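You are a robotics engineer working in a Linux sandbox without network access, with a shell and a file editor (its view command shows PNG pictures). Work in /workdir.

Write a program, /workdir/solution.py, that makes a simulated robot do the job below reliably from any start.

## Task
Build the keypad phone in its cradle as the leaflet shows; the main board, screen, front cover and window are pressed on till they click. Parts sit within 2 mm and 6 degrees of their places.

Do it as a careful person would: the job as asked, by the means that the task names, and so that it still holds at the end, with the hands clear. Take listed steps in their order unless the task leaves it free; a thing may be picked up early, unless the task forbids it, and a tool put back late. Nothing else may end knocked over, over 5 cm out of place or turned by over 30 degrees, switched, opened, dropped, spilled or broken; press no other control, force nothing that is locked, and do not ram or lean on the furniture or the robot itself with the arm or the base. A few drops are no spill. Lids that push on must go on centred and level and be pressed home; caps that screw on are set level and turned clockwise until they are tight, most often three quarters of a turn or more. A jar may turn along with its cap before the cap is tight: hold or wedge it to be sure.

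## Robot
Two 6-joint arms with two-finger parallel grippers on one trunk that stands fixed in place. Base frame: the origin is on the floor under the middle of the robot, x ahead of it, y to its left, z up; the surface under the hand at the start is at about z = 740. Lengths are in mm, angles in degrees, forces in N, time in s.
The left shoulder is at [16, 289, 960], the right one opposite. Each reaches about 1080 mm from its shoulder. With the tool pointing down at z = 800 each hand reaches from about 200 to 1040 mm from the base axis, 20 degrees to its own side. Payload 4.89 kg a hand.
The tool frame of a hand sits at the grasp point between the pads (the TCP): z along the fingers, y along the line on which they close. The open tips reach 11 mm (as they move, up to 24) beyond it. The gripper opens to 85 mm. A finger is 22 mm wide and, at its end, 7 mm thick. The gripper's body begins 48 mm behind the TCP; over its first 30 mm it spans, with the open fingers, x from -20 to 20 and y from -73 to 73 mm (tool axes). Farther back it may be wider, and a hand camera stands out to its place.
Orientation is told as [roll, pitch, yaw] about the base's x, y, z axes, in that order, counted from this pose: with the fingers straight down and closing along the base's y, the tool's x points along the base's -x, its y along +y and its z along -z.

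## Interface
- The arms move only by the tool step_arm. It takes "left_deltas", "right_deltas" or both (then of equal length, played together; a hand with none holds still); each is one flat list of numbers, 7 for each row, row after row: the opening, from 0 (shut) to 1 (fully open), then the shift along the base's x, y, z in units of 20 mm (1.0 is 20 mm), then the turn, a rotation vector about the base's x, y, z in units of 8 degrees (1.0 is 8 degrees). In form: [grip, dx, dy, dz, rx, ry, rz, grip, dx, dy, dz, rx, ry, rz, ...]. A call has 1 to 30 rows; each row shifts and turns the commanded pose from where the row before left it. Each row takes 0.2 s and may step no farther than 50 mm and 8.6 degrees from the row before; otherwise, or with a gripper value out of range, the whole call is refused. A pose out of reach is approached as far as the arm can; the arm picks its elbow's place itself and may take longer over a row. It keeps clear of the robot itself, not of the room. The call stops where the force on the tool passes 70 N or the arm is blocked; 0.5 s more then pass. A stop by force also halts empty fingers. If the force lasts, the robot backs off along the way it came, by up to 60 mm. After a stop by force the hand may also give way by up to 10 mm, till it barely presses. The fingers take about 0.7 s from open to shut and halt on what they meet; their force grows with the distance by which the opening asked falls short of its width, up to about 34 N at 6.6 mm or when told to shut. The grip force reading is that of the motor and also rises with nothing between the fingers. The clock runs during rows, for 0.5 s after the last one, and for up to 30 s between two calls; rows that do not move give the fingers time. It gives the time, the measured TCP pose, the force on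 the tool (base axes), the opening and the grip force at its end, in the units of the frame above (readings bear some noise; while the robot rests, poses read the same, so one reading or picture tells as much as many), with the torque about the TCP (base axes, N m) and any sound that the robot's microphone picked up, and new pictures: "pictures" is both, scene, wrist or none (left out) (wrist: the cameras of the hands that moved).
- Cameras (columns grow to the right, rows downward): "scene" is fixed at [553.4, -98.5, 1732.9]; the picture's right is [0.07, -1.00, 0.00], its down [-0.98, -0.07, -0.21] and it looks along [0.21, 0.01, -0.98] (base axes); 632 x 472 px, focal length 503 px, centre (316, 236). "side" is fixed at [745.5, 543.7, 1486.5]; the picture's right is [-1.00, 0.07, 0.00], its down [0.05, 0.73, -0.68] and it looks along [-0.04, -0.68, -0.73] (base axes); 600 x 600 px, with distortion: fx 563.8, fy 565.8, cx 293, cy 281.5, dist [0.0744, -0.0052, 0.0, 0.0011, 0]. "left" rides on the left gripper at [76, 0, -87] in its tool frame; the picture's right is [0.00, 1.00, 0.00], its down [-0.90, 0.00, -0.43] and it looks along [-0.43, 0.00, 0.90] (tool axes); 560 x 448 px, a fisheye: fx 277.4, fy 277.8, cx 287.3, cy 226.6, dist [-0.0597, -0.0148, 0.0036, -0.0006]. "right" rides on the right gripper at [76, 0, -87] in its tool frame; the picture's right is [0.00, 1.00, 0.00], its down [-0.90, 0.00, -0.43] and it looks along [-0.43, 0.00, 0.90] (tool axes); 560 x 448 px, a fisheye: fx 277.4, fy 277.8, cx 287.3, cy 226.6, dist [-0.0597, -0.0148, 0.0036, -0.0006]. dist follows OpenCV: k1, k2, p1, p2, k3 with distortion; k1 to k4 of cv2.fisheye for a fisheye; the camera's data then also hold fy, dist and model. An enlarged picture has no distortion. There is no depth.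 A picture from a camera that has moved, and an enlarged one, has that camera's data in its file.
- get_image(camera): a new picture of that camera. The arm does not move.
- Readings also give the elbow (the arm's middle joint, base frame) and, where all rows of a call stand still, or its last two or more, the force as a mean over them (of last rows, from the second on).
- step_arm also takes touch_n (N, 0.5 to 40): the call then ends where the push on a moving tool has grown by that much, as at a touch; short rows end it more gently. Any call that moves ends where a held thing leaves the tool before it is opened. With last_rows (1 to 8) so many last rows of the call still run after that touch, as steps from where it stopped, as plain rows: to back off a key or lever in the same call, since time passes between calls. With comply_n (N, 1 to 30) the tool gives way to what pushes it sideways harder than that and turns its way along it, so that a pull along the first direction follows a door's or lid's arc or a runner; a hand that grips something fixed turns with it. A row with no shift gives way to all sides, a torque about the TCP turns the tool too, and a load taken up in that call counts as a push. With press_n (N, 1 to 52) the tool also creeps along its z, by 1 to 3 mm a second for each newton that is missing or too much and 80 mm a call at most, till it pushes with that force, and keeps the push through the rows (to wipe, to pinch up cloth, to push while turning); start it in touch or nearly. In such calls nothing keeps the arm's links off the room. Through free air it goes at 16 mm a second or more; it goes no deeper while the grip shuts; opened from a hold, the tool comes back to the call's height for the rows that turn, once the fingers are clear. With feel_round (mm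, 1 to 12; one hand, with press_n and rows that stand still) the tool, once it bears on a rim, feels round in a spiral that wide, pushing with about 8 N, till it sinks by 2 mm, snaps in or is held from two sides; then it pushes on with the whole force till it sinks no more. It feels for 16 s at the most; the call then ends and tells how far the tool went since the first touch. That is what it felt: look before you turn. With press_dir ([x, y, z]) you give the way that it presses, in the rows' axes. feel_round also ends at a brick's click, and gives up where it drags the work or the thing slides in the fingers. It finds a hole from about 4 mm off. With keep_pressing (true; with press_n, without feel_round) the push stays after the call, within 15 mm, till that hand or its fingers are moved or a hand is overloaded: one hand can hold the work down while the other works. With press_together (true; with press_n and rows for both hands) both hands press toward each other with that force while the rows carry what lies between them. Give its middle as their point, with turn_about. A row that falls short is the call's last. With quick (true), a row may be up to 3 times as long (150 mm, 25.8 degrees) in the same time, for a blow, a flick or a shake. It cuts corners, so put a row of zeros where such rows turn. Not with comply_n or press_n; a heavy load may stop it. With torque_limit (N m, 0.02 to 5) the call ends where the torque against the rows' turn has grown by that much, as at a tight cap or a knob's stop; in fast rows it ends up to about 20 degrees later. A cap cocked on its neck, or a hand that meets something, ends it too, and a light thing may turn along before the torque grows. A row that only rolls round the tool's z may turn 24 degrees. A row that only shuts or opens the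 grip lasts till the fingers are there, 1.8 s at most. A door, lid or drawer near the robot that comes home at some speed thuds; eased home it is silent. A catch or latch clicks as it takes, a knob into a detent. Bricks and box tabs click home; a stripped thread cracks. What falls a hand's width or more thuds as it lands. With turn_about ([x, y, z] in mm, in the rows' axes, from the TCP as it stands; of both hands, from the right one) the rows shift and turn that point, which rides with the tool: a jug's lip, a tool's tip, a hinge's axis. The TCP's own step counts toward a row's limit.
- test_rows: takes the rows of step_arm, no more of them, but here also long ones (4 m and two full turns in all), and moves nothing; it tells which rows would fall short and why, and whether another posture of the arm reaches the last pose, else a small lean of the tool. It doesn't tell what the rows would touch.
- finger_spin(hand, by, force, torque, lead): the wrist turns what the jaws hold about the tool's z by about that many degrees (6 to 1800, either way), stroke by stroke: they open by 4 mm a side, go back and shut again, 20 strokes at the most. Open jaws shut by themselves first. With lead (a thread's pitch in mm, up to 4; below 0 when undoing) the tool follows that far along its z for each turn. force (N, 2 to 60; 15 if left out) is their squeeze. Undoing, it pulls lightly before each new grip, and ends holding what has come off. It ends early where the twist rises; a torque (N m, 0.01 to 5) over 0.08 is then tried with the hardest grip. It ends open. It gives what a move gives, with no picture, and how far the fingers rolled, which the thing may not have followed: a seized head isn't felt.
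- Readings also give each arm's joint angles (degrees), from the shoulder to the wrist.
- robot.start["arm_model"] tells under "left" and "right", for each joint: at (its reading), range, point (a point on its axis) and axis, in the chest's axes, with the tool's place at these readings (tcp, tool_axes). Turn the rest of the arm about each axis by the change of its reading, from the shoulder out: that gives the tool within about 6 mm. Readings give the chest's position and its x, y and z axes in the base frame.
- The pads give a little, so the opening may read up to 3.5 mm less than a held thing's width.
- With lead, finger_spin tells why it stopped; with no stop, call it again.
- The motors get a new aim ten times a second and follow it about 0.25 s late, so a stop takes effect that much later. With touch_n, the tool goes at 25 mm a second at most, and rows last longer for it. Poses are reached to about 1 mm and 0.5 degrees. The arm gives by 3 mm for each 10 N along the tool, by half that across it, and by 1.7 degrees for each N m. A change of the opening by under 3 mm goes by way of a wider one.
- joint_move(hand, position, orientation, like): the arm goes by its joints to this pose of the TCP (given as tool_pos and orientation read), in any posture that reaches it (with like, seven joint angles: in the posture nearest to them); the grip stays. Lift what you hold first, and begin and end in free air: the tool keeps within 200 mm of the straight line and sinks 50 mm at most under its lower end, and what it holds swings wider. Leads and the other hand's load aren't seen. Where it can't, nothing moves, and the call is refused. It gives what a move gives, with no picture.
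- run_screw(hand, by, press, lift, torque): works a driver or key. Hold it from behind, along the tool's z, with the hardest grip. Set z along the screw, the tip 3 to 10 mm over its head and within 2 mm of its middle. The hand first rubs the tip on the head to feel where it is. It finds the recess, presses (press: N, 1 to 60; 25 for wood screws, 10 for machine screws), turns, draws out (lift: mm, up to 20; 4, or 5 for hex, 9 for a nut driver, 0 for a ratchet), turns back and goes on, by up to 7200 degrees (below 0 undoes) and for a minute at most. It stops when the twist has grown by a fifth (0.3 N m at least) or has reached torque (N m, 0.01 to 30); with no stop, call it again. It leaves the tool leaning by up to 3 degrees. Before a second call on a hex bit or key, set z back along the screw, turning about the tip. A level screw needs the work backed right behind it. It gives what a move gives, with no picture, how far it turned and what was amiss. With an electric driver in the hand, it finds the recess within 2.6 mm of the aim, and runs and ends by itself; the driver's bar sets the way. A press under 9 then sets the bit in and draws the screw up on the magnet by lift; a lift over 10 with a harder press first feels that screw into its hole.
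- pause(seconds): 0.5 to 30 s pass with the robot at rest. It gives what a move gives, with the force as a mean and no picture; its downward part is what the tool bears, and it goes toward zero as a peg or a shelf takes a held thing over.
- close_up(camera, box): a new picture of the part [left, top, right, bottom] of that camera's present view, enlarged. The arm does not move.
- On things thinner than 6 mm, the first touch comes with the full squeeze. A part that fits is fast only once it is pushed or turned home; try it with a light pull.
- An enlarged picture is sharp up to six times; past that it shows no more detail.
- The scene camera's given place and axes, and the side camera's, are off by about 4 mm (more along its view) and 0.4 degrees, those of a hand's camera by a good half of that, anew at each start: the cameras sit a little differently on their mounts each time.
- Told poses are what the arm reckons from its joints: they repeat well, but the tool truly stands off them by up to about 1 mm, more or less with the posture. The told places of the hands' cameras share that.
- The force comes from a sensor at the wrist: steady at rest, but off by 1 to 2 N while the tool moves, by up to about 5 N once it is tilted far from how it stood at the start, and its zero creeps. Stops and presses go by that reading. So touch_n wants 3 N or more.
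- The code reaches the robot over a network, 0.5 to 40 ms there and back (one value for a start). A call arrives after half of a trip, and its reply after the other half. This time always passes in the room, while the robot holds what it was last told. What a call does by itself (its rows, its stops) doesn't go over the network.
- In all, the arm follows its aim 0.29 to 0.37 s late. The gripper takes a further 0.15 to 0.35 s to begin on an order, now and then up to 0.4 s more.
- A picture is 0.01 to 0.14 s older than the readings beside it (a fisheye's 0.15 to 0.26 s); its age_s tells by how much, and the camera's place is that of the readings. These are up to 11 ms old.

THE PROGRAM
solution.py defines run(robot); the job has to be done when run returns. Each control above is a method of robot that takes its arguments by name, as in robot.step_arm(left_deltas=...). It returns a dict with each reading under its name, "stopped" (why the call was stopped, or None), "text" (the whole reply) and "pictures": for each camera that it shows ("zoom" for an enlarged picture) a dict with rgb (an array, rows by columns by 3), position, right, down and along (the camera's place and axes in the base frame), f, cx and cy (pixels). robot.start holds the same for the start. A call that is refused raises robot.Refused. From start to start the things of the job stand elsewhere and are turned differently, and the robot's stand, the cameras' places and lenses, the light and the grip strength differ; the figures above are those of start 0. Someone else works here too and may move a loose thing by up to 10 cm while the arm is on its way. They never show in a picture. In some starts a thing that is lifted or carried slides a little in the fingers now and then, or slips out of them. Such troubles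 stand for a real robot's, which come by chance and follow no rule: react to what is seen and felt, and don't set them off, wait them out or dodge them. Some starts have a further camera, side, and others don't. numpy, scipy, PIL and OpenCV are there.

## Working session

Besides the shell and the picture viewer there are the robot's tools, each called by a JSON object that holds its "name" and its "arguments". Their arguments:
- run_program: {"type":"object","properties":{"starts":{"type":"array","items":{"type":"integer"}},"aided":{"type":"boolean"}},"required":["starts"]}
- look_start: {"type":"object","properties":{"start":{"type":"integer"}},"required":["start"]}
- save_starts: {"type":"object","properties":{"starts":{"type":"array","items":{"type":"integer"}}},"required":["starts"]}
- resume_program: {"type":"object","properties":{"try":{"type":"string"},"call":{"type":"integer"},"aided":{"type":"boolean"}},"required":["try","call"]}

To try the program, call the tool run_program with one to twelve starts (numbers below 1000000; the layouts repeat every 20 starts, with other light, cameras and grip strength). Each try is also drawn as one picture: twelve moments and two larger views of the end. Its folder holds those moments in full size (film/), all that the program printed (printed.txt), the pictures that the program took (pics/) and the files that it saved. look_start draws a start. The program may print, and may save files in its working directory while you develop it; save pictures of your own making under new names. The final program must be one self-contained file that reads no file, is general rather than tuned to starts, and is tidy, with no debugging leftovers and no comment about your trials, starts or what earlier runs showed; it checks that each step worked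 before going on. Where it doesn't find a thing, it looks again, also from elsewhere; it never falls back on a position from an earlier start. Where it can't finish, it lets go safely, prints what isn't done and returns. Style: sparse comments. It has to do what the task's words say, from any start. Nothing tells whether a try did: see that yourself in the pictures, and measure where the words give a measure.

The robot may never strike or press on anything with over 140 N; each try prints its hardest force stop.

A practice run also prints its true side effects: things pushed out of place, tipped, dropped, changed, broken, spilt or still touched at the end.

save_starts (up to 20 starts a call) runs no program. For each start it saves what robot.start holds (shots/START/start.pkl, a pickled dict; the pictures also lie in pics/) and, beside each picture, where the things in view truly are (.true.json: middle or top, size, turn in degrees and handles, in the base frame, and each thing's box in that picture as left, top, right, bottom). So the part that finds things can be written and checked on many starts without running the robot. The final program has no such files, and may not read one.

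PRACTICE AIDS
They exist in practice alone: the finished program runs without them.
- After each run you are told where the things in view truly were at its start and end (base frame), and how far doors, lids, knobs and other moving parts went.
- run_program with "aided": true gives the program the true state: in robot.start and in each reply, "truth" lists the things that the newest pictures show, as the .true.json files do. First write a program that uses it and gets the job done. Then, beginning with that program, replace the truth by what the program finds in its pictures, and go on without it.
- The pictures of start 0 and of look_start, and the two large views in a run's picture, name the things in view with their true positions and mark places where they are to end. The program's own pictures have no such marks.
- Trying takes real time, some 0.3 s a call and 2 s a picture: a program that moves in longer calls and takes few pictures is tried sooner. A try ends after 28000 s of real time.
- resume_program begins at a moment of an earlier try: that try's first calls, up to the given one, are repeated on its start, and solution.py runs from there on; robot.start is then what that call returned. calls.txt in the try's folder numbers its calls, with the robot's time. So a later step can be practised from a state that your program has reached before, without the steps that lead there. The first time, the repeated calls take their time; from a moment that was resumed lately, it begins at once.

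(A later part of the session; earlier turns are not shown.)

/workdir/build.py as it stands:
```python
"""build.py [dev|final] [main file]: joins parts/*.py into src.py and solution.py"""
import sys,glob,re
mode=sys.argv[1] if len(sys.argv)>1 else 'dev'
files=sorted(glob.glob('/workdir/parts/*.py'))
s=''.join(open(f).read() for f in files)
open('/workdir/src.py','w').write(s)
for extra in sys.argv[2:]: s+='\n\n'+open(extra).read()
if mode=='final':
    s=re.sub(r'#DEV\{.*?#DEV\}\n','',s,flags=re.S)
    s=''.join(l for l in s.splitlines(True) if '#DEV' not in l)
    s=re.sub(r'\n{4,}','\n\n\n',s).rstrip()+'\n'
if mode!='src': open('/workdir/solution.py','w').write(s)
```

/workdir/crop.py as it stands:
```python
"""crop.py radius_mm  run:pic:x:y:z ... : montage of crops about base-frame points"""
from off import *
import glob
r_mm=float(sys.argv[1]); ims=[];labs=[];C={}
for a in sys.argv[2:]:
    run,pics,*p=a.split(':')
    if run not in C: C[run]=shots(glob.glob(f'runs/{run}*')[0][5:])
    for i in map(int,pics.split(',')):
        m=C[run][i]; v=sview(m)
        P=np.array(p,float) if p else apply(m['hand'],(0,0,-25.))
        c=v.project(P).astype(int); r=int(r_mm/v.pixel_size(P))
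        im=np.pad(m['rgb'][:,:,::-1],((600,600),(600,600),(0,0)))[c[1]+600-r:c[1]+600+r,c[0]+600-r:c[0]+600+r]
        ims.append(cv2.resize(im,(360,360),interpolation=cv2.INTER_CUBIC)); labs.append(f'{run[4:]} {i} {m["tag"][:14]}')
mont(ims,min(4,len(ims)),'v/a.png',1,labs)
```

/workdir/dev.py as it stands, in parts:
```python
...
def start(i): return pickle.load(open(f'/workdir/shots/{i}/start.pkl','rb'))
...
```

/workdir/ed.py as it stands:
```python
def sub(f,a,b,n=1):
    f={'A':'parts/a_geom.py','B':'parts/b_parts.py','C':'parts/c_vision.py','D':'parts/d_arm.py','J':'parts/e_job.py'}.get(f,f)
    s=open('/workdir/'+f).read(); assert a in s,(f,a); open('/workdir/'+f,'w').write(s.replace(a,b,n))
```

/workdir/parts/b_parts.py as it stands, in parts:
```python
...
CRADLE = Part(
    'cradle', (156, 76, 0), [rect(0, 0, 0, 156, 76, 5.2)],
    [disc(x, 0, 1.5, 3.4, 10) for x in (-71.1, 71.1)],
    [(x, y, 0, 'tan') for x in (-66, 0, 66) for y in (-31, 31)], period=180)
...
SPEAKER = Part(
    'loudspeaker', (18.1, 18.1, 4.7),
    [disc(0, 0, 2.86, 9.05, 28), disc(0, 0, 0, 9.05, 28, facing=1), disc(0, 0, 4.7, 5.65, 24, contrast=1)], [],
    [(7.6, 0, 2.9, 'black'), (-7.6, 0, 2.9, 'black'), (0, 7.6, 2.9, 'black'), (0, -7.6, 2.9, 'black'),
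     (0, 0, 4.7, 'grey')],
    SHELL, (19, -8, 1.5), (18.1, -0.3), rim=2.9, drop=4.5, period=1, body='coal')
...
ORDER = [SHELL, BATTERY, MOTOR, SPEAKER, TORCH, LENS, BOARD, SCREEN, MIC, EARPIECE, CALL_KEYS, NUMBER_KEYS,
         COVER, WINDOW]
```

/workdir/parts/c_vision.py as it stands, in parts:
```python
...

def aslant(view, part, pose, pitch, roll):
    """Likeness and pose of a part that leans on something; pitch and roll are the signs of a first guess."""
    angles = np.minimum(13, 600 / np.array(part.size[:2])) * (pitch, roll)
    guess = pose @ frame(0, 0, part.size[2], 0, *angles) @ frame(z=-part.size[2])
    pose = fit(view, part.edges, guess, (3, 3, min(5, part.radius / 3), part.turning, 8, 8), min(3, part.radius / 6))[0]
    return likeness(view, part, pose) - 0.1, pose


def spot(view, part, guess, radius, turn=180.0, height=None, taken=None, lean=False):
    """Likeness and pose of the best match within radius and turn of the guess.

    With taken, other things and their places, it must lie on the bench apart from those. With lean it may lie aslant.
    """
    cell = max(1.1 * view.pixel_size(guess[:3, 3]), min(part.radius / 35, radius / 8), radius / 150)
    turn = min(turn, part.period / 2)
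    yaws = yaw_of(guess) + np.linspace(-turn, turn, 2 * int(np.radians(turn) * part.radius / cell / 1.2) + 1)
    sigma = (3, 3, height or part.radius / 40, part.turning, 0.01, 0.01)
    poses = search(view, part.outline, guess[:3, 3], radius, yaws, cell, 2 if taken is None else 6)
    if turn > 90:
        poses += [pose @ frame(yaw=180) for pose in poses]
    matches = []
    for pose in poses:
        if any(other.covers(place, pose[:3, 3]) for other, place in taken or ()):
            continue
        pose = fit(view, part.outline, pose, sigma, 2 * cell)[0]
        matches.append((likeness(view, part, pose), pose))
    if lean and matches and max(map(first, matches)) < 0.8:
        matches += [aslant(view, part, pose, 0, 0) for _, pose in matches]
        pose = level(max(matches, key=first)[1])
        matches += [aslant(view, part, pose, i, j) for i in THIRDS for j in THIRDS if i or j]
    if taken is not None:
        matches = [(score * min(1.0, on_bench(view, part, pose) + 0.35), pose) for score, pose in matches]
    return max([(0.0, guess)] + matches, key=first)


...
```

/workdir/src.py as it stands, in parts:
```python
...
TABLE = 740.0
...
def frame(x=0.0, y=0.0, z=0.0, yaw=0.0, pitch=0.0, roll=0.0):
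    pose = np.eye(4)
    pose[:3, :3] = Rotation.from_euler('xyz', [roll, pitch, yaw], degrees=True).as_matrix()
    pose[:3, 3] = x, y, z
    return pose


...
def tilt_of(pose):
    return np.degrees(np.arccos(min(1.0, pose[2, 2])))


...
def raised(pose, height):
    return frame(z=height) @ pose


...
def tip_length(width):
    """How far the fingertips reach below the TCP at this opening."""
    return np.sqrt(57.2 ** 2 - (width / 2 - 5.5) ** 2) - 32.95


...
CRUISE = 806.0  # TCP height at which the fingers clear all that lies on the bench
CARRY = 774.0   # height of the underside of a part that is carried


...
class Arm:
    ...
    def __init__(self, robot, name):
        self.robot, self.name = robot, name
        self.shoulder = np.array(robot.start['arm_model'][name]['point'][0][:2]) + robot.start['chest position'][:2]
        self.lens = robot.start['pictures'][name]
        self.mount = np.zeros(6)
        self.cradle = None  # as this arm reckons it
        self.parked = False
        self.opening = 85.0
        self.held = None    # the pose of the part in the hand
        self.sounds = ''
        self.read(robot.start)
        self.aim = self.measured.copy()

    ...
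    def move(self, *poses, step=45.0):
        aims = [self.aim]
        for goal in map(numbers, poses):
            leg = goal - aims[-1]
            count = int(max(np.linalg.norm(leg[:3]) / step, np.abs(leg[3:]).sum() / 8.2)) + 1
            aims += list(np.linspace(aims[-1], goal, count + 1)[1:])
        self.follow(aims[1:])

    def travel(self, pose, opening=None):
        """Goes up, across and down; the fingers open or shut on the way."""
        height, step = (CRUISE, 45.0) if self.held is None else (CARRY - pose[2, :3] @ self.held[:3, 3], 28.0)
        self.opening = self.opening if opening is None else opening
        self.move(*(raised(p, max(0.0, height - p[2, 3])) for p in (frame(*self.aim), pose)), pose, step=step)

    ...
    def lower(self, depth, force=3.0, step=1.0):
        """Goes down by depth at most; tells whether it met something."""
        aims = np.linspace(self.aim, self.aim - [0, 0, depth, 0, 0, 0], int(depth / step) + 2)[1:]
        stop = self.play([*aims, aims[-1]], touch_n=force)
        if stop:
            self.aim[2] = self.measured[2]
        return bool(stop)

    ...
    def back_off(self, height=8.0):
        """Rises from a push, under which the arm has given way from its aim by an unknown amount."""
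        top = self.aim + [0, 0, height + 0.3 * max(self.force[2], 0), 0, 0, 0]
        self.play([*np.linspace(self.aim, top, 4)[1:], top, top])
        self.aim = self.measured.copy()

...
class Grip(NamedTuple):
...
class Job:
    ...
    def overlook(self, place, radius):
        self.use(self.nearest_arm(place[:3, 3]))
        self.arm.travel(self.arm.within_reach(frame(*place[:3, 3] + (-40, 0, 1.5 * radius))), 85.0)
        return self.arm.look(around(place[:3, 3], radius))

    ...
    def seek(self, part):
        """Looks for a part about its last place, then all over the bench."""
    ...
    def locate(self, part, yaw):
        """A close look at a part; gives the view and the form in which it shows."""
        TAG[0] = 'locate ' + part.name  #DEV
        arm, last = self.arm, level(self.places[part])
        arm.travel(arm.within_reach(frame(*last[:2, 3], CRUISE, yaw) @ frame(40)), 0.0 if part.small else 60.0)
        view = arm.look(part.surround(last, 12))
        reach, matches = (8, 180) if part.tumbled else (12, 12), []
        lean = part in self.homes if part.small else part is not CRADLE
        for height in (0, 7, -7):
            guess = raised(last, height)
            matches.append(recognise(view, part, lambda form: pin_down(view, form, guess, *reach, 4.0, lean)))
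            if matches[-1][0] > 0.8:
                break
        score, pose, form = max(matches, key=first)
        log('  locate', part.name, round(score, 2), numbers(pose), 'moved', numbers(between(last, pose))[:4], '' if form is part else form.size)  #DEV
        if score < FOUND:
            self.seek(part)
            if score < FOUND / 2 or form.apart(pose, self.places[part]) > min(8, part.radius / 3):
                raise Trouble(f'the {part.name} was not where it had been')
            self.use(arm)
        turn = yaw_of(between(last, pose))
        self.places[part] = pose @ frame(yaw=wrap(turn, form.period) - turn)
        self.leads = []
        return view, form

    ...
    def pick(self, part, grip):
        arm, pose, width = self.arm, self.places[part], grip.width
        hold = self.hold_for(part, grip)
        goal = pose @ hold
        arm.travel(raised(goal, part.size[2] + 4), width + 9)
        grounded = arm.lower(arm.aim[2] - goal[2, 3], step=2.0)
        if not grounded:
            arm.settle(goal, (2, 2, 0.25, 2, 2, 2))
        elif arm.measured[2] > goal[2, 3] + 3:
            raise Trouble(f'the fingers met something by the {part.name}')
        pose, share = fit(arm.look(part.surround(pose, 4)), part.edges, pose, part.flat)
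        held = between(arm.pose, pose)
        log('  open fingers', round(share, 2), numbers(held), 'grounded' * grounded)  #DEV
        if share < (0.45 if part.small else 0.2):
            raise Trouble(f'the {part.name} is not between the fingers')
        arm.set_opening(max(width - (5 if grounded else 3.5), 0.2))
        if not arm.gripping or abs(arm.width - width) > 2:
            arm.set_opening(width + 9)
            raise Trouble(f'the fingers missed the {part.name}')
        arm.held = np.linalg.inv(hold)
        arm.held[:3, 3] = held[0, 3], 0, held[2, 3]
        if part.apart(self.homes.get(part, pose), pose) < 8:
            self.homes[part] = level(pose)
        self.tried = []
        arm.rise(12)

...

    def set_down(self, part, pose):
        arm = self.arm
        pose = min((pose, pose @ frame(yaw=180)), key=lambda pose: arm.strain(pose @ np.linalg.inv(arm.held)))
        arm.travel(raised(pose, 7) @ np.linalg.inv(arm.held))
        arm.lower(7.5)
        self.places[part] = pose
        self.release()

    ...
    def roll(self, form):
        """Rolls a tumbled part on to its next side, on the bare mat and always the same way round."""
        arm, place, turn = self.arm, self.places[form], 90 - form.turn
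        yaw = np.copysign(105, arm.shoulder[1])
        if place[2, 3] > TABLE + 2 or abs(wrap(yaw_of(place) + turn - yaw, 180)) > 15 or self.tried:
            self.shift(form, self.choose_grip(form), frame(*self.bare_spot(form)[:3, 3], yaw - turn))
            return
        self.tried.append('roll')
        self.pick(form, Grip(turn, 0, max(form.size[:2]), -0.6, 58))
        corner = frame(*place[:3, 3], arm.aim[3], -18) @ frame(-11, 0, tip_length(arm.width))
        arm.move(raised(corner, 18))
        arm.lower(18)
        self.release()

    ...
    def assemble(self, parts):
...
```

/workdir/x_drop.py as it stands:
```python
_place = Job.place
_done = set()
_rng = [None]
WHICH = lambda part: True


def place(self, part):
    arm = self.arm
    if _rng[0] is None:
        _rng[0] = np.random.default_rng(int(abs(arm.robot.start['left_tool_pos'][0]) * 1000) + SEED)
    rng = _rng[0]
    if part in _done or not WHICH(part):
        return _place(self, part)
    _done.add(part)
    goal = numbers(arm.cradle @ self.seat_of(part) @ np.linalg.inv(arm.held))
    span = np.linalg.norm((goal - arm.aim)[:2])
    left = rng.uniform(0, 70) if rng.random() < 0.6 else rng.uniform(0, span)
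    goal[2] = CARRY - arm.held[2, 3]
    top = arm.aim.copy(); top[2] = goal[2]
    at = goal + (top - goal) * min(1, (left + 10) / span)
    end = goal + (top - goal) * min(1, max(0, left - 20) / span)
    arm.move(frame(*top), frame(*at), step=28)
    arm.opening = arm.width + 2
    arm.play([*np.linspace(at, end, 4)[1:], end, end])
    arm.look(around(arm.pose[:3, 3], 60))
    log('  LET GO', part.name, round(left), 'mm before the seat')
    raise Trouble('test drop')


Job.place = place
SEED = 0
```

View /workdir/v/a.png

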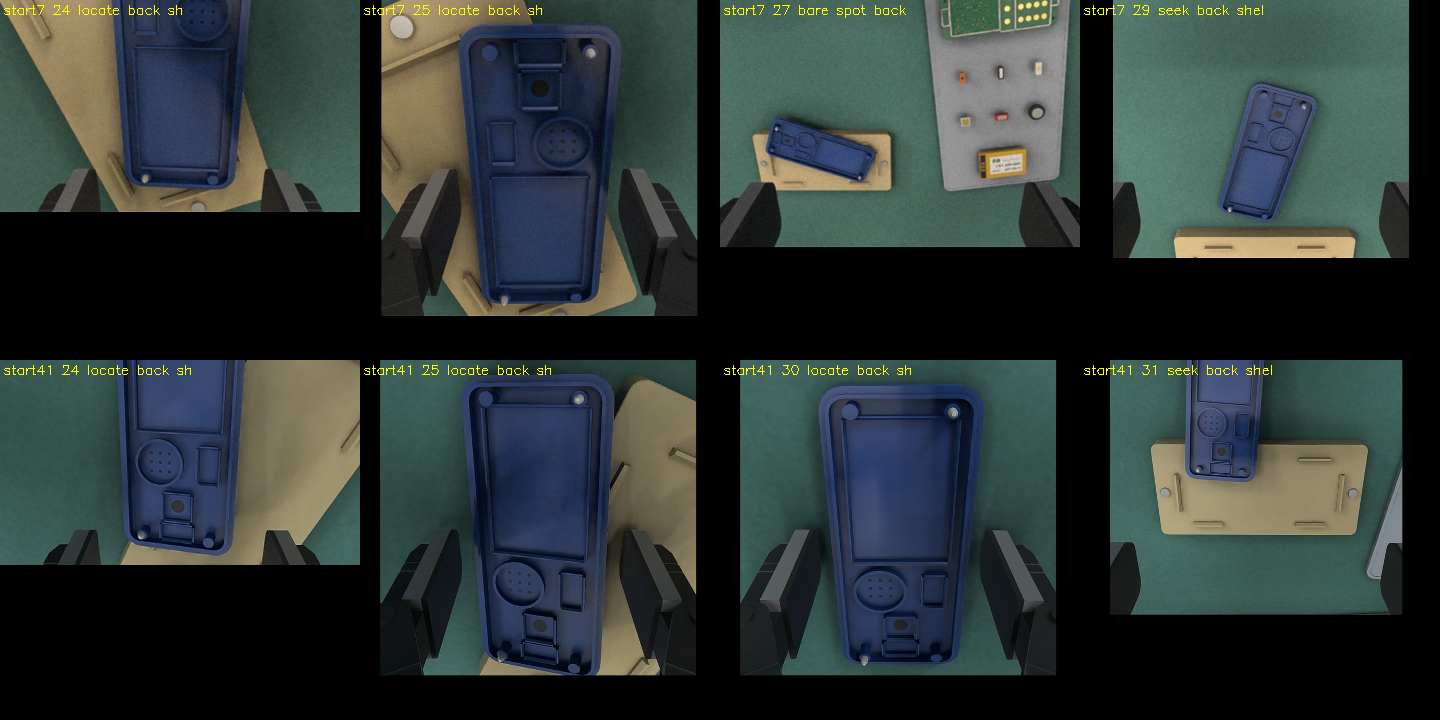

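```bash
cd /workdir; cat > e1.py <<'E'
from ed import sub
sub('C','def aslant(view, part, pose, pitch, roll):','def aslant(view, part, pose, pitch=0, roll=0):')
sub('C','aslant(view, part, pose, 0, 0) for','aslant(view, part, pose) for')
sub('J','''        reach, matches = (8, 180) if part.tumbled else (12, 12), []
''','''        reach = (8, 180) if part.tumbled else (12, 12)
''')
sub('J','''        for height in (0, 7, -7):
''','''        matches = [(*aslant(view, part, self.places[part]), part)] if tilt_of(self.places[part]) > 3 else []
        for height in (0, 7, -7):
''')
sub('J','''        arm = self.arm
        arm.travel(raised(pose, 7) @ np.linalg.inv(arm.held))''' if False else '''    def set_down(self, part, pose):''','''    def set_down(self, part, pose):''')
sub('D','''CARRY = 774.0   # height of the underside of a part that is carried
''','')
sub('D','''        self.held = None    # the pose of the part in the hand
''','''        self.held = None    # the pose of the part in the hand
        self.carry = None   # the height of its underside on the way
''')
sub('D','else (CARRY - pose','else (self.carry - pose')
sub('J','''        arm.held[:3, 3] = held[0, 3], 0, held[2, 3]
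''','''        arm.held[:3, 3] = held[0, 3], 0, held[2, 3]
        arm.carry = TABLE + (28 if part.small else 33)
''')
sub('J','''        self.pick(form, Grip(turn, 0, max(form.size[:2]), -0.6, 58))
        corner = frame(*place[:3, 3], arm.aim[3], -18) @ frame(-11, 0, tip_length(arm.width))
        arm.move(raised(corner, 18))
        arm.lower(18)
''','''        before, after = (68, -42) if form.round else (58, -18)  # a disc must pass its edge in one go
        self.pick(form, Grip(turn, 0, max(form.size[:2]), -0.6, before))
        corner = frame(*place[:3, 3], arm.aim[3], after) @ frame(-11, 0, tip_length(arm.width))
        arm.move(raised(corner, 18 - after / 4))
        arm.lower(18)
''')
sub('J','''        yaw = np.copysign(105, arm.shoulder[1])
''','''        yaw = np.copysign(105, arm.shoulder[1])
        if form.round:
            place = self.places[form] = frame(*place[:3, 3], yaw - turn)
''')
E
python3 e1.py; sed -i 's/CARRY - arm/arm.carry - arm/' x_drop.py; cat resume.py; grep -n -B2 -A6 'LET GO loudspeaker' runs/039_start7/log.txt | cut -c1-150; grep -n -B3 -A3 'LET GO torch' runs/039_start41/log.txt | cut -c1-120
```

```text
"""resume.py RUN 'part name' [n parts] [call] [body file]: builds a solution.py that goes on from that try's state"""
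import sys,glob,pickle,base64,subprocess,textwrap
d=glob.glob('/workdir/runs/%s*'%sys.argv[1])[0]
S=pickle.load(open(d+'/states.pkl','rb')); name=[k for k in S if sys.argv[2] in k][0]; s=S[name]
n=int(sys.argv[3]) if len(sys.argv)>3 else 99
mid=len(sys.argv)>4 and int(sys.argv[4])
if mid: s['call']=mid
body=open(sys.argv[5]).read() if len(sys.argv)>5 else 'job.assemble(ORDER[k:k + %d])'%n
open('/workdir/x_tmp.py','w').write('''
def run(robot):
    import base64
    s = pickle.loads(base64.b64decode(%r))
    P = {p.name: p for p in ORDER + [CRADLE]}
    job = Job.__new__(Job)
    job.arms = []
    CALLS[0] = s['call']
    for v, lens in zip(s['arms'], s['lens']):
        a = Arm.__new__(Arm); vars(a).update(v); a.robot = robot; a.lens = dict(lens, rgb=np.zeros((448, 560, 3))); a.reply = robot.start; a.sounds = ''
        job.arms.append(a)
    job.arm = job.arms[s['arm']]
    job.places = {P[k]: v for k, v in s['places'].items()}
    job.phone = s.get('phone', np.eye(4)); job.before = None
    job.kit = s['kit']; job.tried = []; job.homes = {P[k]: v for k, v in s.get('homes', {}).items()}
    part = P[%r]; k = ORDER.index(part); job.built = ORDER[:k]
    if %r:
        reply = robot.pause(seconds=0.5); CALLS[0] += 1
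        for a in job.arms:
            a.read(reply); a.aim = a.measured.copy(); a.opening = a.width; a.parked = a.measured[2] > 950
        job.arm = min(job.arms, key=lambda a: a.measured[2])
    try:
%s
    except Trouble as t:
        print(t)
    finally:
        dump()
    for arm in job.arms:
        arm.park()
'''%(base64.b64encode(pickle.dumps(s)),name,bool(mid),textwrap.indent(body,' '*8)))
subprocess.run(['python3','build.py','dev','x_tmp.py'])
print(d.split('/')[-1],'call',s['call'],name)
325-      #228 r t=470.5 n=5 at [705.4  10.9 797.7 -90.    0.    0.1] err [-0.2 -0.1 -0.2  0.1 -0.   0.1] F [-1.4  0.8 -0.5] o=19.7 w=20.1 g=0.0   
326-    [picture 62 locate loudspeaker box [155, 149, 418, 375] f 460.7]
327:  LET GO loudspeaker 144 mm before the seat
328-TROUBLE test drop
329-      #230 r t=472.2 n=5 at [705.4  10.7 813.  -90.    0.    0.1] err [ 0.  -0.2  0.3  0.   0.   0. ] F [-0.9  0.3  0.2] o=19.7 w=20.1 g=0.0   
330-      #231 r t=476.9 n=15 at [701.  -90.3 902.6   0.    0.1   0.2] err [ 0.5  0.2 -0.  -0.   0.1  0.2] F [-1.2  0.2 -0.1] o=85.0 w=85.2 g=0.1   
331-    [picture 63 seek loudspeaker box [185, 119, 388, 308] f 675.6]
332-  changes []
333-      #233 r t=480.7 n=15 at [ 429.4 -469.7  980.1    0.1    0.2    0.2] err [-0.5  0.8  0.1  0.1  0.2  0.2] F [-0.7  0.6  0.1] o=85.0 w=85.2 g=0.
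493-      #357 r t=719.9 n=13 at [ 736.8 -121.2  800.1   -0.6    0.    -0.3] err [-0.4 -0.2 -0.1  0.1  0.  -0.3] F [-0.4
494-      #358 r t=721.5 n=5 at [ 740.4 -141.2  800.4   -0.1    0.    -0.2] err [-0.2 -0.1  0.3  0.1  0.  -0.2] F [-0.3 
495-    [picture 84 locate torch lamp box [151, 147, 423, 379] f 436.8]
496:  LET GO torch lamp 10 mm before the seat
497-TROUBLE test drop
498-      #360 r t=723.2 n=5 at [ 740.4 -141.2  815.2   -0.1    0.    -0.3] err [ 0.   0.  -0.2  0.   0.  -0.1] F [-0.6 
499-      #361 r t=726.3 n=7 at [699.9 -90.3 901.4  -0.2  -0.1   0.2] err [-0.1  0.2  0.1 -0.2 -0.1  0.2] F [-0.3 -0.1 -
```

```bash
cd /workdir; sed -i "s/job.kit = s\['kit'\]; job.tried = \[\];/job.kit = s['kit']; job.tried = []; job.leads = [];/; s/a.sounds = ''\$/a.sounds = ''; a.carry = 770/" resume.py; cat > body1.py <<'E'
job.homes[SPEAKER] = frame(674.5, 145.6, 751)
job.places[SPEAKER] = frame(705, 20, 770, -90)
job.arm.back_off(15)
job.before = job.overlook(job.places[CRADLE], 100)
job.seek(SPEAKER)
job.assemble(ORDER[k:k + 1])
E
python3 resume.py 039_start7 loudspeaker 1 229 body1.py; ls runs | grep 039
```

```text
039_start7 call 229 loudspeaker
039_start2
039_start41
039_start5
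039_start7
```

{"name": "resume_program", "arguments": {"try": "039_start7", "call": 229, "aided": true}}

```text
start 7: the program ran to its end; ended at 815 s after 163 calls; force stops 0; side effects: none; picture: runs/040_start7/film.png
truly, at the start (base frame, mm): back shell middle [618.0, -103.0, 745.0], turned 129.0 degrees; slim battery middle [739.0, 119.0, 754.0], turned -82.0 degrees; round loudspeaker middle [674.0, 148.0, 754.0], turned -82.0 degrees; vibration motor middle [679.0, 111.0, 754.0], turned -82.0 degrees; square camera middle [685.0, 71.0, 754.0], turned -82.0 degrees; torch lamp middle [625.0, 141.0, 754.0], turned -82.0 degrees; earpiece middle [630.0, 104.0, 753.0], turned -82.0 degrees; microphone middle [635.0, 64.0, 753.0], turned -82.0 degrees; number keypad middle [744.0, -293.0, 754.0], turned -108.0 degrees; call keypad middle [791.0, -391.0, 754.0], turned -108.0 degrees; main board middle [567.0, 95.0, 752.0], turned -82.0 degrees; small screen middle [813.0, -325.0, 753.0], turned -108.0 degrees; front cover middle [655.0, -302.0, 749.0], turned -108.0 degrees; screen window middle [723.0, -358.0, 752.0], turned -108.0 degrees; small parts board middle [652.0, 107.0, 745.0], turned -82.0 degrees; fascia parts board middle [723.0, -324.0, 745.0], turned -108.0 degrees
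truly, at the end (base frame, mm): back shell middle [740.0, -90.0, 757.0], turned -90.0 degrees; slim battery middle [740.0, -68.0, 756.0], turned -90.0 degrees; round loudspeaker middle [732.0, -109.0, 756.0], turned 170.0 degrees; vibration motor middle [753.0, -109.0, 756.0], turned -90.0 degrees; square camera middle [685.0, 71.0, 754.0], turned -82.0 degrees; torch lamp middle [625.0, 141.0, 754.0], turned -82.0 degrees; earpiece middle [630.0, 104.0, 753.0], turned -82.0 degrees; microphone middle [635.0, 64.0, 753.0], turned -82.0 degrees; number keypad middle [745.0, -293.0, 754.0], turned -108.0 degrees; call keypad middle [791.0, -391.0, 754.0], turned -108.0 degrees; main board middle [568.0, 95.0, 752.0], turned -82.0 degrees; small screen middle [813.0, -324.0, 753.0], turned -108.0 degrees; front cover middle [655.0, -302.0, 749.0], turned -108.0 degrees; screen window middle [723.0, -358.0, 752.0], turned -108.0 degrees; power bank lid middle [620.0, 590.0, 747.0], turned -90.0 degrees; button cap middle [638.0, 365.0, 756.0], turned -90.0 degrees
Trouble: stopped in row 15 (right hand): the arm was blocked (forearm on something outside).
Trouble: the fingers missed the loudspeaker.
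Trouble: the fingers missed the loudspeaker.
Trouble: the fingers missed the loudspeaker.
Trouble: the fingers missed the loudspeaker.
Trouble: the loudspeaker is not between the fingers.
Trouble: the fingers missed the loudspeaker.
Trouble: the fingers missed the loudspeaker.
```

```bash
cd /workdir; grep -v -e 'picture' -e 'phone:' runs/040_start7/log.txt | sed -E 's/ +/ /g; s/np.float64\(([-0-9]+\.[0-9]{1,2})[0-9]*\)/\1/g; s/(lean=-?[0-9]+\)) .*/\1/' > /tmp/l.txt; grep -n -e TROUBLE -e locate -e grip -e felt -e open /tmp/l.txt | cut -c1-110 | sed 's/moved.*\]//'; grep -B4 'TROUBLE' /tmp/l.txt | grep '#' | cut -c1-170 | head -14
```

```text
11: locate loudspeaker 0.81 [689.32 25.18 739.84 -90. 0. -0. ]  (18.1, 18.1, 4.7
15: felt 1.17 pose [689.34 25.46 741.02 -90. 0. -0. ] 0.95
17:TROUBLE stopped in row 15 (right hand): the arm was blocked (forearm on something outside)
21: locate loudspeaker 0.78 [689.32 25.21 739.39 -91. 0. 0. ]  (18.1, 18.1, 4.7)
25: felt 1.63 pose [689.41 25.6 741.02 -90. 0. 0. ] 0.8
26: grip Grip(turn=0, shift=0, width=18.1, tips=1.3000000000000003, lean=0)
30: open fingers 0.55 [ -0.05 -0.85 -27.18 179.7 0.1 0.2 ] grounded
33:TROUBLE the fingers missed the loudspeaker
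37: locate loudspeaker 0.78 [688.95 23.14 739.56 -90.5 -0. 0. ]  (18.1, 18.1, 4
41: felt 1.75 pose [688.98 23.6 741.32 -90.5 0. 0. ] 0.87
42: grip Grip(turn=45, shift=0, width=18.1, tips=0.7000000000000003, lean=0)
46: open fingers 0.56 [ -0.27 0.3 -27.08 135.1 -0.14 0.14] grounded
49:TROUBLE the fingers missed the loudspeaker
53: locate loudspeaker 0.77 [688.52 23.99 739.68 -90.5 0. -0. ]  (18.1, 18.1, 4
57: felt 1.33 pose [688.51 24.26 741.02 -90.5 0. -0. ] 0.91
58: grip Grip(turn=90, shift=0, width=18.1, tips=0.7000000000000003, lean=0)
62: open fingers 0.51 [ -0.39 0.08 -27.29 89.9 0.1 -0.1 ] grounded
65:TROUBLE the fingers missed the loudspeaker
69: locate loudspeaker 0.82 [691.71 23.38 739.52 -90.5 0. -0. ]  (18.1, 18.1, 4.7
73: felt 1.7 pose [691.64 23.91 741.22 -90.5 0. 0. ] 0.75
74: grip Grip(turn=135, shift=0, width=18.1, tips=0.7000000000000003, lean=0)
78: open fingers 0.79 [ 0.37 -0.87 -27.19 -135. 0.21 0.07] grounded
81:TROUBLE the fingers missed the loudspeaker
85: locate loudspeaker 0.83 [689.34 21.86 739.16 -88.6 0. 0. ]  (18.1, 18.1, 4.7)
89: felt 1.96 pose [689.33 22.4 741.12 -89.6 0. -0. ] 0.89
90: grip Grip(turn=0, shift=-7.5, width=18.1, tips=0.7000000000000003, lean=0)
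94: open fingers 0.4 [ -7.66 -0.34 -26.98 179.9 0. 0.2 ] grounded
95:TROUBLE the loudspeaker is not between the fingers
99: locate loudspeaker 0.78 [689.54 21.88 739.39 -90.5 0. 0. ]  (18.1, 18.1, 4.7
103: felt 1.72 pose [689.62 22.34 741.12 -90.5 0. 0. ] 0.82
104: grip Grip(turn=0, shift=7.5, width=18.1, tips=0.7000000000000003, lean=0)
108: open fingers 0.57 [ 7.13 0.07 -27.1 179.8 -0.1 0.1 ] grounded
111:TROUBLE the fingers missed the loudspeaker
115: locate loudspeaker 0.82 [689.44 20.23 739.4 -91. 0. 0. ]  (18.1, 18.1, 4.7)
119: felt 1.61 pose [689.45 20.65 741.02 -90. 0. 0. ] 0.93
120: grip Grip(turn=45, shift=-7.5, width=18.1, tips=0.7000000000000003, lean=0)
124: open fingers 0.48 [ -7.25 0. -27.11 134.9 0.14 -0.14] grounded
127:TROUBLE the fingers missed the loudspeaker
131: locate loudspeaker 0.82 [690.5 17.9 739.46 -91. 0. 0. ]  (18.1, 18.1, 4.7)
135: felt 1.65 pose [690.42 18.31 741.12 -90. 0. 0. ] 0.91
136: grip Grip(turn=45, shift=7.5, width=18.1, tips=0.7000000000000003, lean=0)
141: open fingers 0.6 [ 7.88 -0.03 -25. 135.2 -0. 0.14] 
149: locate loudspeaker 0.7 [560.9 -40.11 739.34 164.5 -0. -0. ]  (18.1, 18.1, 
153: felt 1.57 pose [560.44 -40.03 740.92 164.5 -0. -0. ] 0.73
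156: open fingers 0.64 [ 10.71 -0.42 -23.48 -89.7 -0.24 67.8 ] 
164: locate loudspeaker 0.92 [562.99 -29.16 740.32 164. -0. -0. ]  
168: felt 0.59 pose [562.85 -29.17 740.92 165. -0. -0. ] 0.98
169: grip Grip(turn=0, shift=0, width=18.1, tips=-0.3, lean=0)
174: open fingers 0.87 [ 0.09 0.08 -23.78 -179.9 -0. -0. ] 
 #243 r t=501.4 n=26 at [689.4 25.4 769.7 -90. 0. 0. ] err [ 0.2 0.2 14.2 -0. 0. 0. ] F [-1.5 0.7 0.8] o=0.0 w=0.0 g=25.6 {'touch_n': 3.0} stopped in row 13 (right hand):
 #244 r t=502.9 n=4 at [689.2 25.5 777.5 -90. 0. 0. ] err [-0. 0.3 -0.2 -0. 0. 0. ] F [-1.3 1. -1. ] o=0.0 w=0.0 g=28.3 
 #245 r t=507.1 n=15 at [ 683.5 8.8 795.9 -104.3 67.6 0.7] err [-1.1 0.9 27.5 0.7 -0.4 0.7] F [-2.7 1.2 0.1] o=27.1 w=27.9 g=0.1 stopped in row 15 (right hand): the arm w
 #255 r t=529.3 n=6 at [689.6 26.1 768.2 -14.7 0.1 0.2] err [0.2 0.5 1.8 0.2 0.1 0.2] F [-1.2 0.4 1.1] o=27.1 w=27.3 g=0.4 {'touch_n': 3.0} stopped in row 6 (right hand):
 #257 r t=531.0 n=3 at [689.7 25.9 769.5 -14.7 0.1 0.1] err [0.3 0.3 1.3 0.2 0.1 0.1] F [-1.6 0. 1.9] o=13.1 w=13.5 g=0.0 {'stops so far': 1}
 #258 r t=532.7 n=3 at [689.7 26.1 768.3 -14.7 0.1 0.1] err [0.3 0.5 0.1 0.2 0.1 0.1] F [-0.9 0.2 0.5] o=27.1 w=27.6 g=0.0 {'stops so far': 1}
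 #268 r t=558.9 n=6 at [689.1 23.5 768.4 29.9 -0.2 0. ] err [ 0.1 -0. 2.2 -0.1 -0.2 -0. ] F [-1.1 0. 1.2] o=27.1 w=27.3 g=0.0 {'touch_n': 3.0} stopped in row 6 (right han
 #270 r t=560.6 n=3 at [689.3 23.4 769.8 29.9 -0.2 0. ] err [ 0.3 -0.1 1.4 -0.1 -0.2 -0. ] F [-1.1 0.8 2.1] o=13.1 w=13.5 g=0.7 {'stops so far': 1}
 #271 r t=562.1 n=3 at [688.9 23.6 768.4 29.9 -0.2 0. ] err [-0.1 0.1 0. -0.1 -0.2 -0. ] F [-1.2 0.8 -0.2] o=27.1 w=27.6 g=0.0 {'stops so far': 1}
 #281 r t=590.3 n=6 at [688.8 24.4 768.3 75.1 0.1 0.1] err [0.3 0.1 2.4 0.1 0.1 0.1] F [-0.2 0.1 0. ] o=27.1 w=27.6 g=0.0 {'touch_n': 3.0} stopped in row 6 (right hand): 
 #283 r t=592.2 n=3 at [688.8 24.5 769.9 75.1 0.1 0.1] err [0.3 0.2 1.6 0.1 0.1 0.1] F [-1.3 0.4 3.5] o=13.1 w=13.2 g=2.6 {'stops so far': 1}
 #284 r t=594.1 n=3 at [688.8 24.6 768.4 75.1 0.1 0.1] err [0.3 0.3 0.1 0.1 0.1 0.1] F [-0.9 0. 0.9] o=27.1 w=27.9 g=0.1 {'stops so far': 1}
 #294 r t=621.8 n=6 at [692.1 24.4 768.4 -60. 0.2 -0.1] err [ 0.5 0.5 2.4 0. 0.2 -0.1] F [-0.3 0.6 2. ] o=27.1 w=27.3 g=0.0 {'touch_n': 3.0} stopped in row 6 (right hand)
 #296 r t=623.6 n=3 at [692. 24.5 769.4 -60. 0.2 -0.2] err [ 0.4 0.6 1. 0. 0.2 -0.2] F [-1. 0.6 2.6] o=13.1 w=13.5 g=1.0 {'stops so far': 1}
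```

View /workdir/runs/040_start7/film.png

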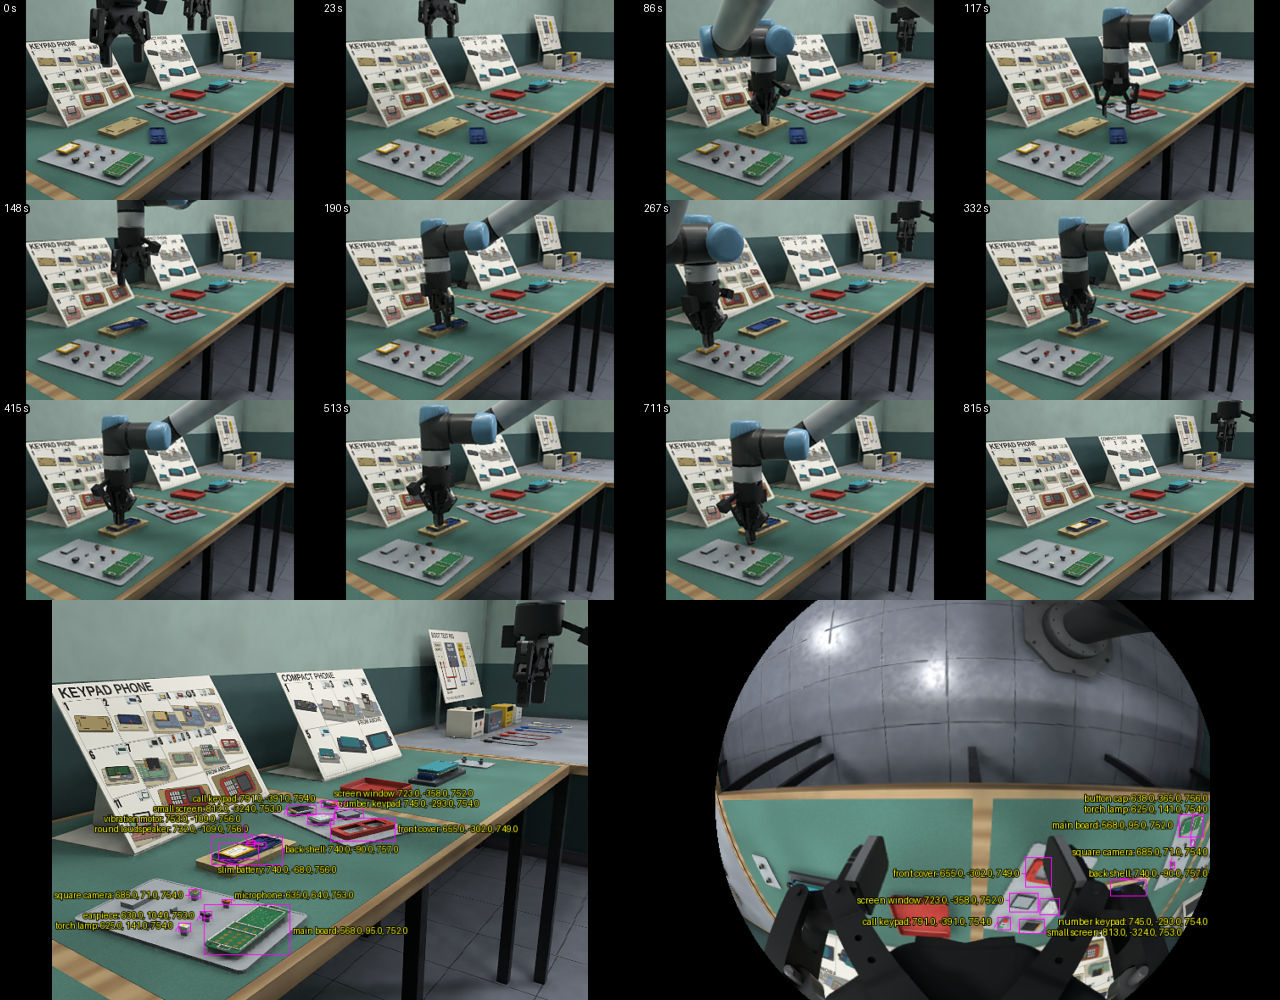

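```bash
cd /workdir; sed -n '154,163p' /tmp/l.txt | cut -c1-150; grep -n -A14 'def roll' parts/e_job.py | head -0; python3 - <<'E'
import pickle,numpy as np
s=pickle.load(open('shots/0/start.pkl','rb'))
m=s['arm_model']['right']
for k,v in m.items(): print(k,np.round(v,2).tolist())
E
python3 crop.py 25 040_start7:2,3,4,5,7,9,20,22
```

```text
 #358 r t=750.9 n=24 at [ 556.3 -58.1 768.2 -105.7 67.8 -0.5] err [ 0.6 -0.4 -0.1 -0.7 -0.2 -0.5] F [-3. 1.4 1.3] o=27.1 w=27.9 g=0.1 {'stops so far':
 #359 r t=752.8 n=6 at [ 556.4 -58. 759.7 -105.8 67.8 -0.5] err [ 0.6 -0.2 0.1 -0.7 -0.2 -0.5] F [-2.7 1. 1.2] o=27.1 w=27.9 g=0.0 {'touch_n': 3.0} {'
 open fingers 0.64 [ 10.71 -0.42 -23.48 -89.7 -0.24 67.8 ] 
 #361 r t=754.5 n=3 at [ 556.3 -58.1 759.7 -105.2 68.1 0.1] err [ 0.5 -0.3 0.1 -0.1 0.1 0.1] F [-2.8 1. 0.1] o=14.6 w=17.1 g=10.2 {'stops so far': 1}
 #362 r t=756.2 n=5 at [ 556.4 -58.2 771.6 -105.2 68.1 0.1] err [ 0.6 -0.4 0. -0.1 0.1 0.1] F [-2.5 1.4 -0.3] o=14.6 w=17.1 g=10.2 {'stops so far': 1}
 #363 r t=760.0 n=16 at [ 566.7 -16.1 780.1 -105.4 -42. 0.5] err [-0.1 0.4 0.1 -0.3 0. 0.5] F [ 1.6 -0.3 0.5] o=14.6 w=17.1 g=10.0 {'stops so far': 1}
 #364 r t=764.0 n=20 at [ 566.6 -16.2 766.2 -105.4 -42. 0.4] err [-0.2 0.3 4.2 -0.2 0. 0.4] F [ 0.6 -0.4 1.9] o=14.6 w=17.1 g=10.0 {'touch_n': 3.0} st
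 #365 r t=766.0 n=3 at [ 566.6 -16.2 766.2 -105.4 -42. 0.4] err [-0.2 0.3 0. -0.2 0. 0.4] F [ 0.8 -0.2 1.2] o=18.6 w=18.9 g=0.1 {'stops so far': 1}
 #366 r t=767.7 n=5 at [ 566.5 -16.3 780. -105.4 -42. 0.4] err [-0.3 0.2 -0.2 -0.2 0. 0.4] F [ 1.6 -0.1 0.2] o=18.6 w=18.9 g=0.1 {'stops so far': 1}
 #367 r t=772.5 n=21 at [599.2 -50.3 806.2 -15.1 0. 0. ] err [ 0.2 0. 0.2 -0.1 0. 0. ] F [-0.2 0.6 0.2] o=0.0 w=0.0 g=28.4 {'stops so far': 1}
at [-9.15, -1.51, 0.0, 102.45, 101.0, 90.09, -9.16]
range [[-170.0, 170.0], [-95.0, 112.0], [0.0, 0.0], [2.0, 164.0], [-66.0, 273.0], [-170.0, 170.0], [-175.0, 175.0]]
point [[60.0, -420.0, 0.0], [81.9, -283.8, 0.0], [81.9, -283.8, 0.0], [50.0, -411.3, 424.9], [430.0, -472.5, 350.5], [450.2, -347.1, 350.5], [549.0, -363.2, 250.6]]
axis [[0.0, 0.0, 1.0], [0.16, 0.99, 0.0], [0.0, 0.0, 0.0], [0.16, 0.99, 0.0], [-0.16, -0.99, 0.0], [-0.99, 0.16, -0.0], [0.0, -0.0, -1.0]]Traceback (most recent call last):
  File "<stdin>", line 4, in <module>
    return _wrapfunc(a, 'round', decimals=decimals, out=out)
    return _wrapit(obj, method, *args, **kwds)
    result = getattr(arr, method)(*args, **kwds)
numpy._core._exceptions._UFuncOutputCastingError: Cannot cast ufunc 'multiply' output from dtype('float64') to dtype('bool') with casting rule 'same_kind'
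```

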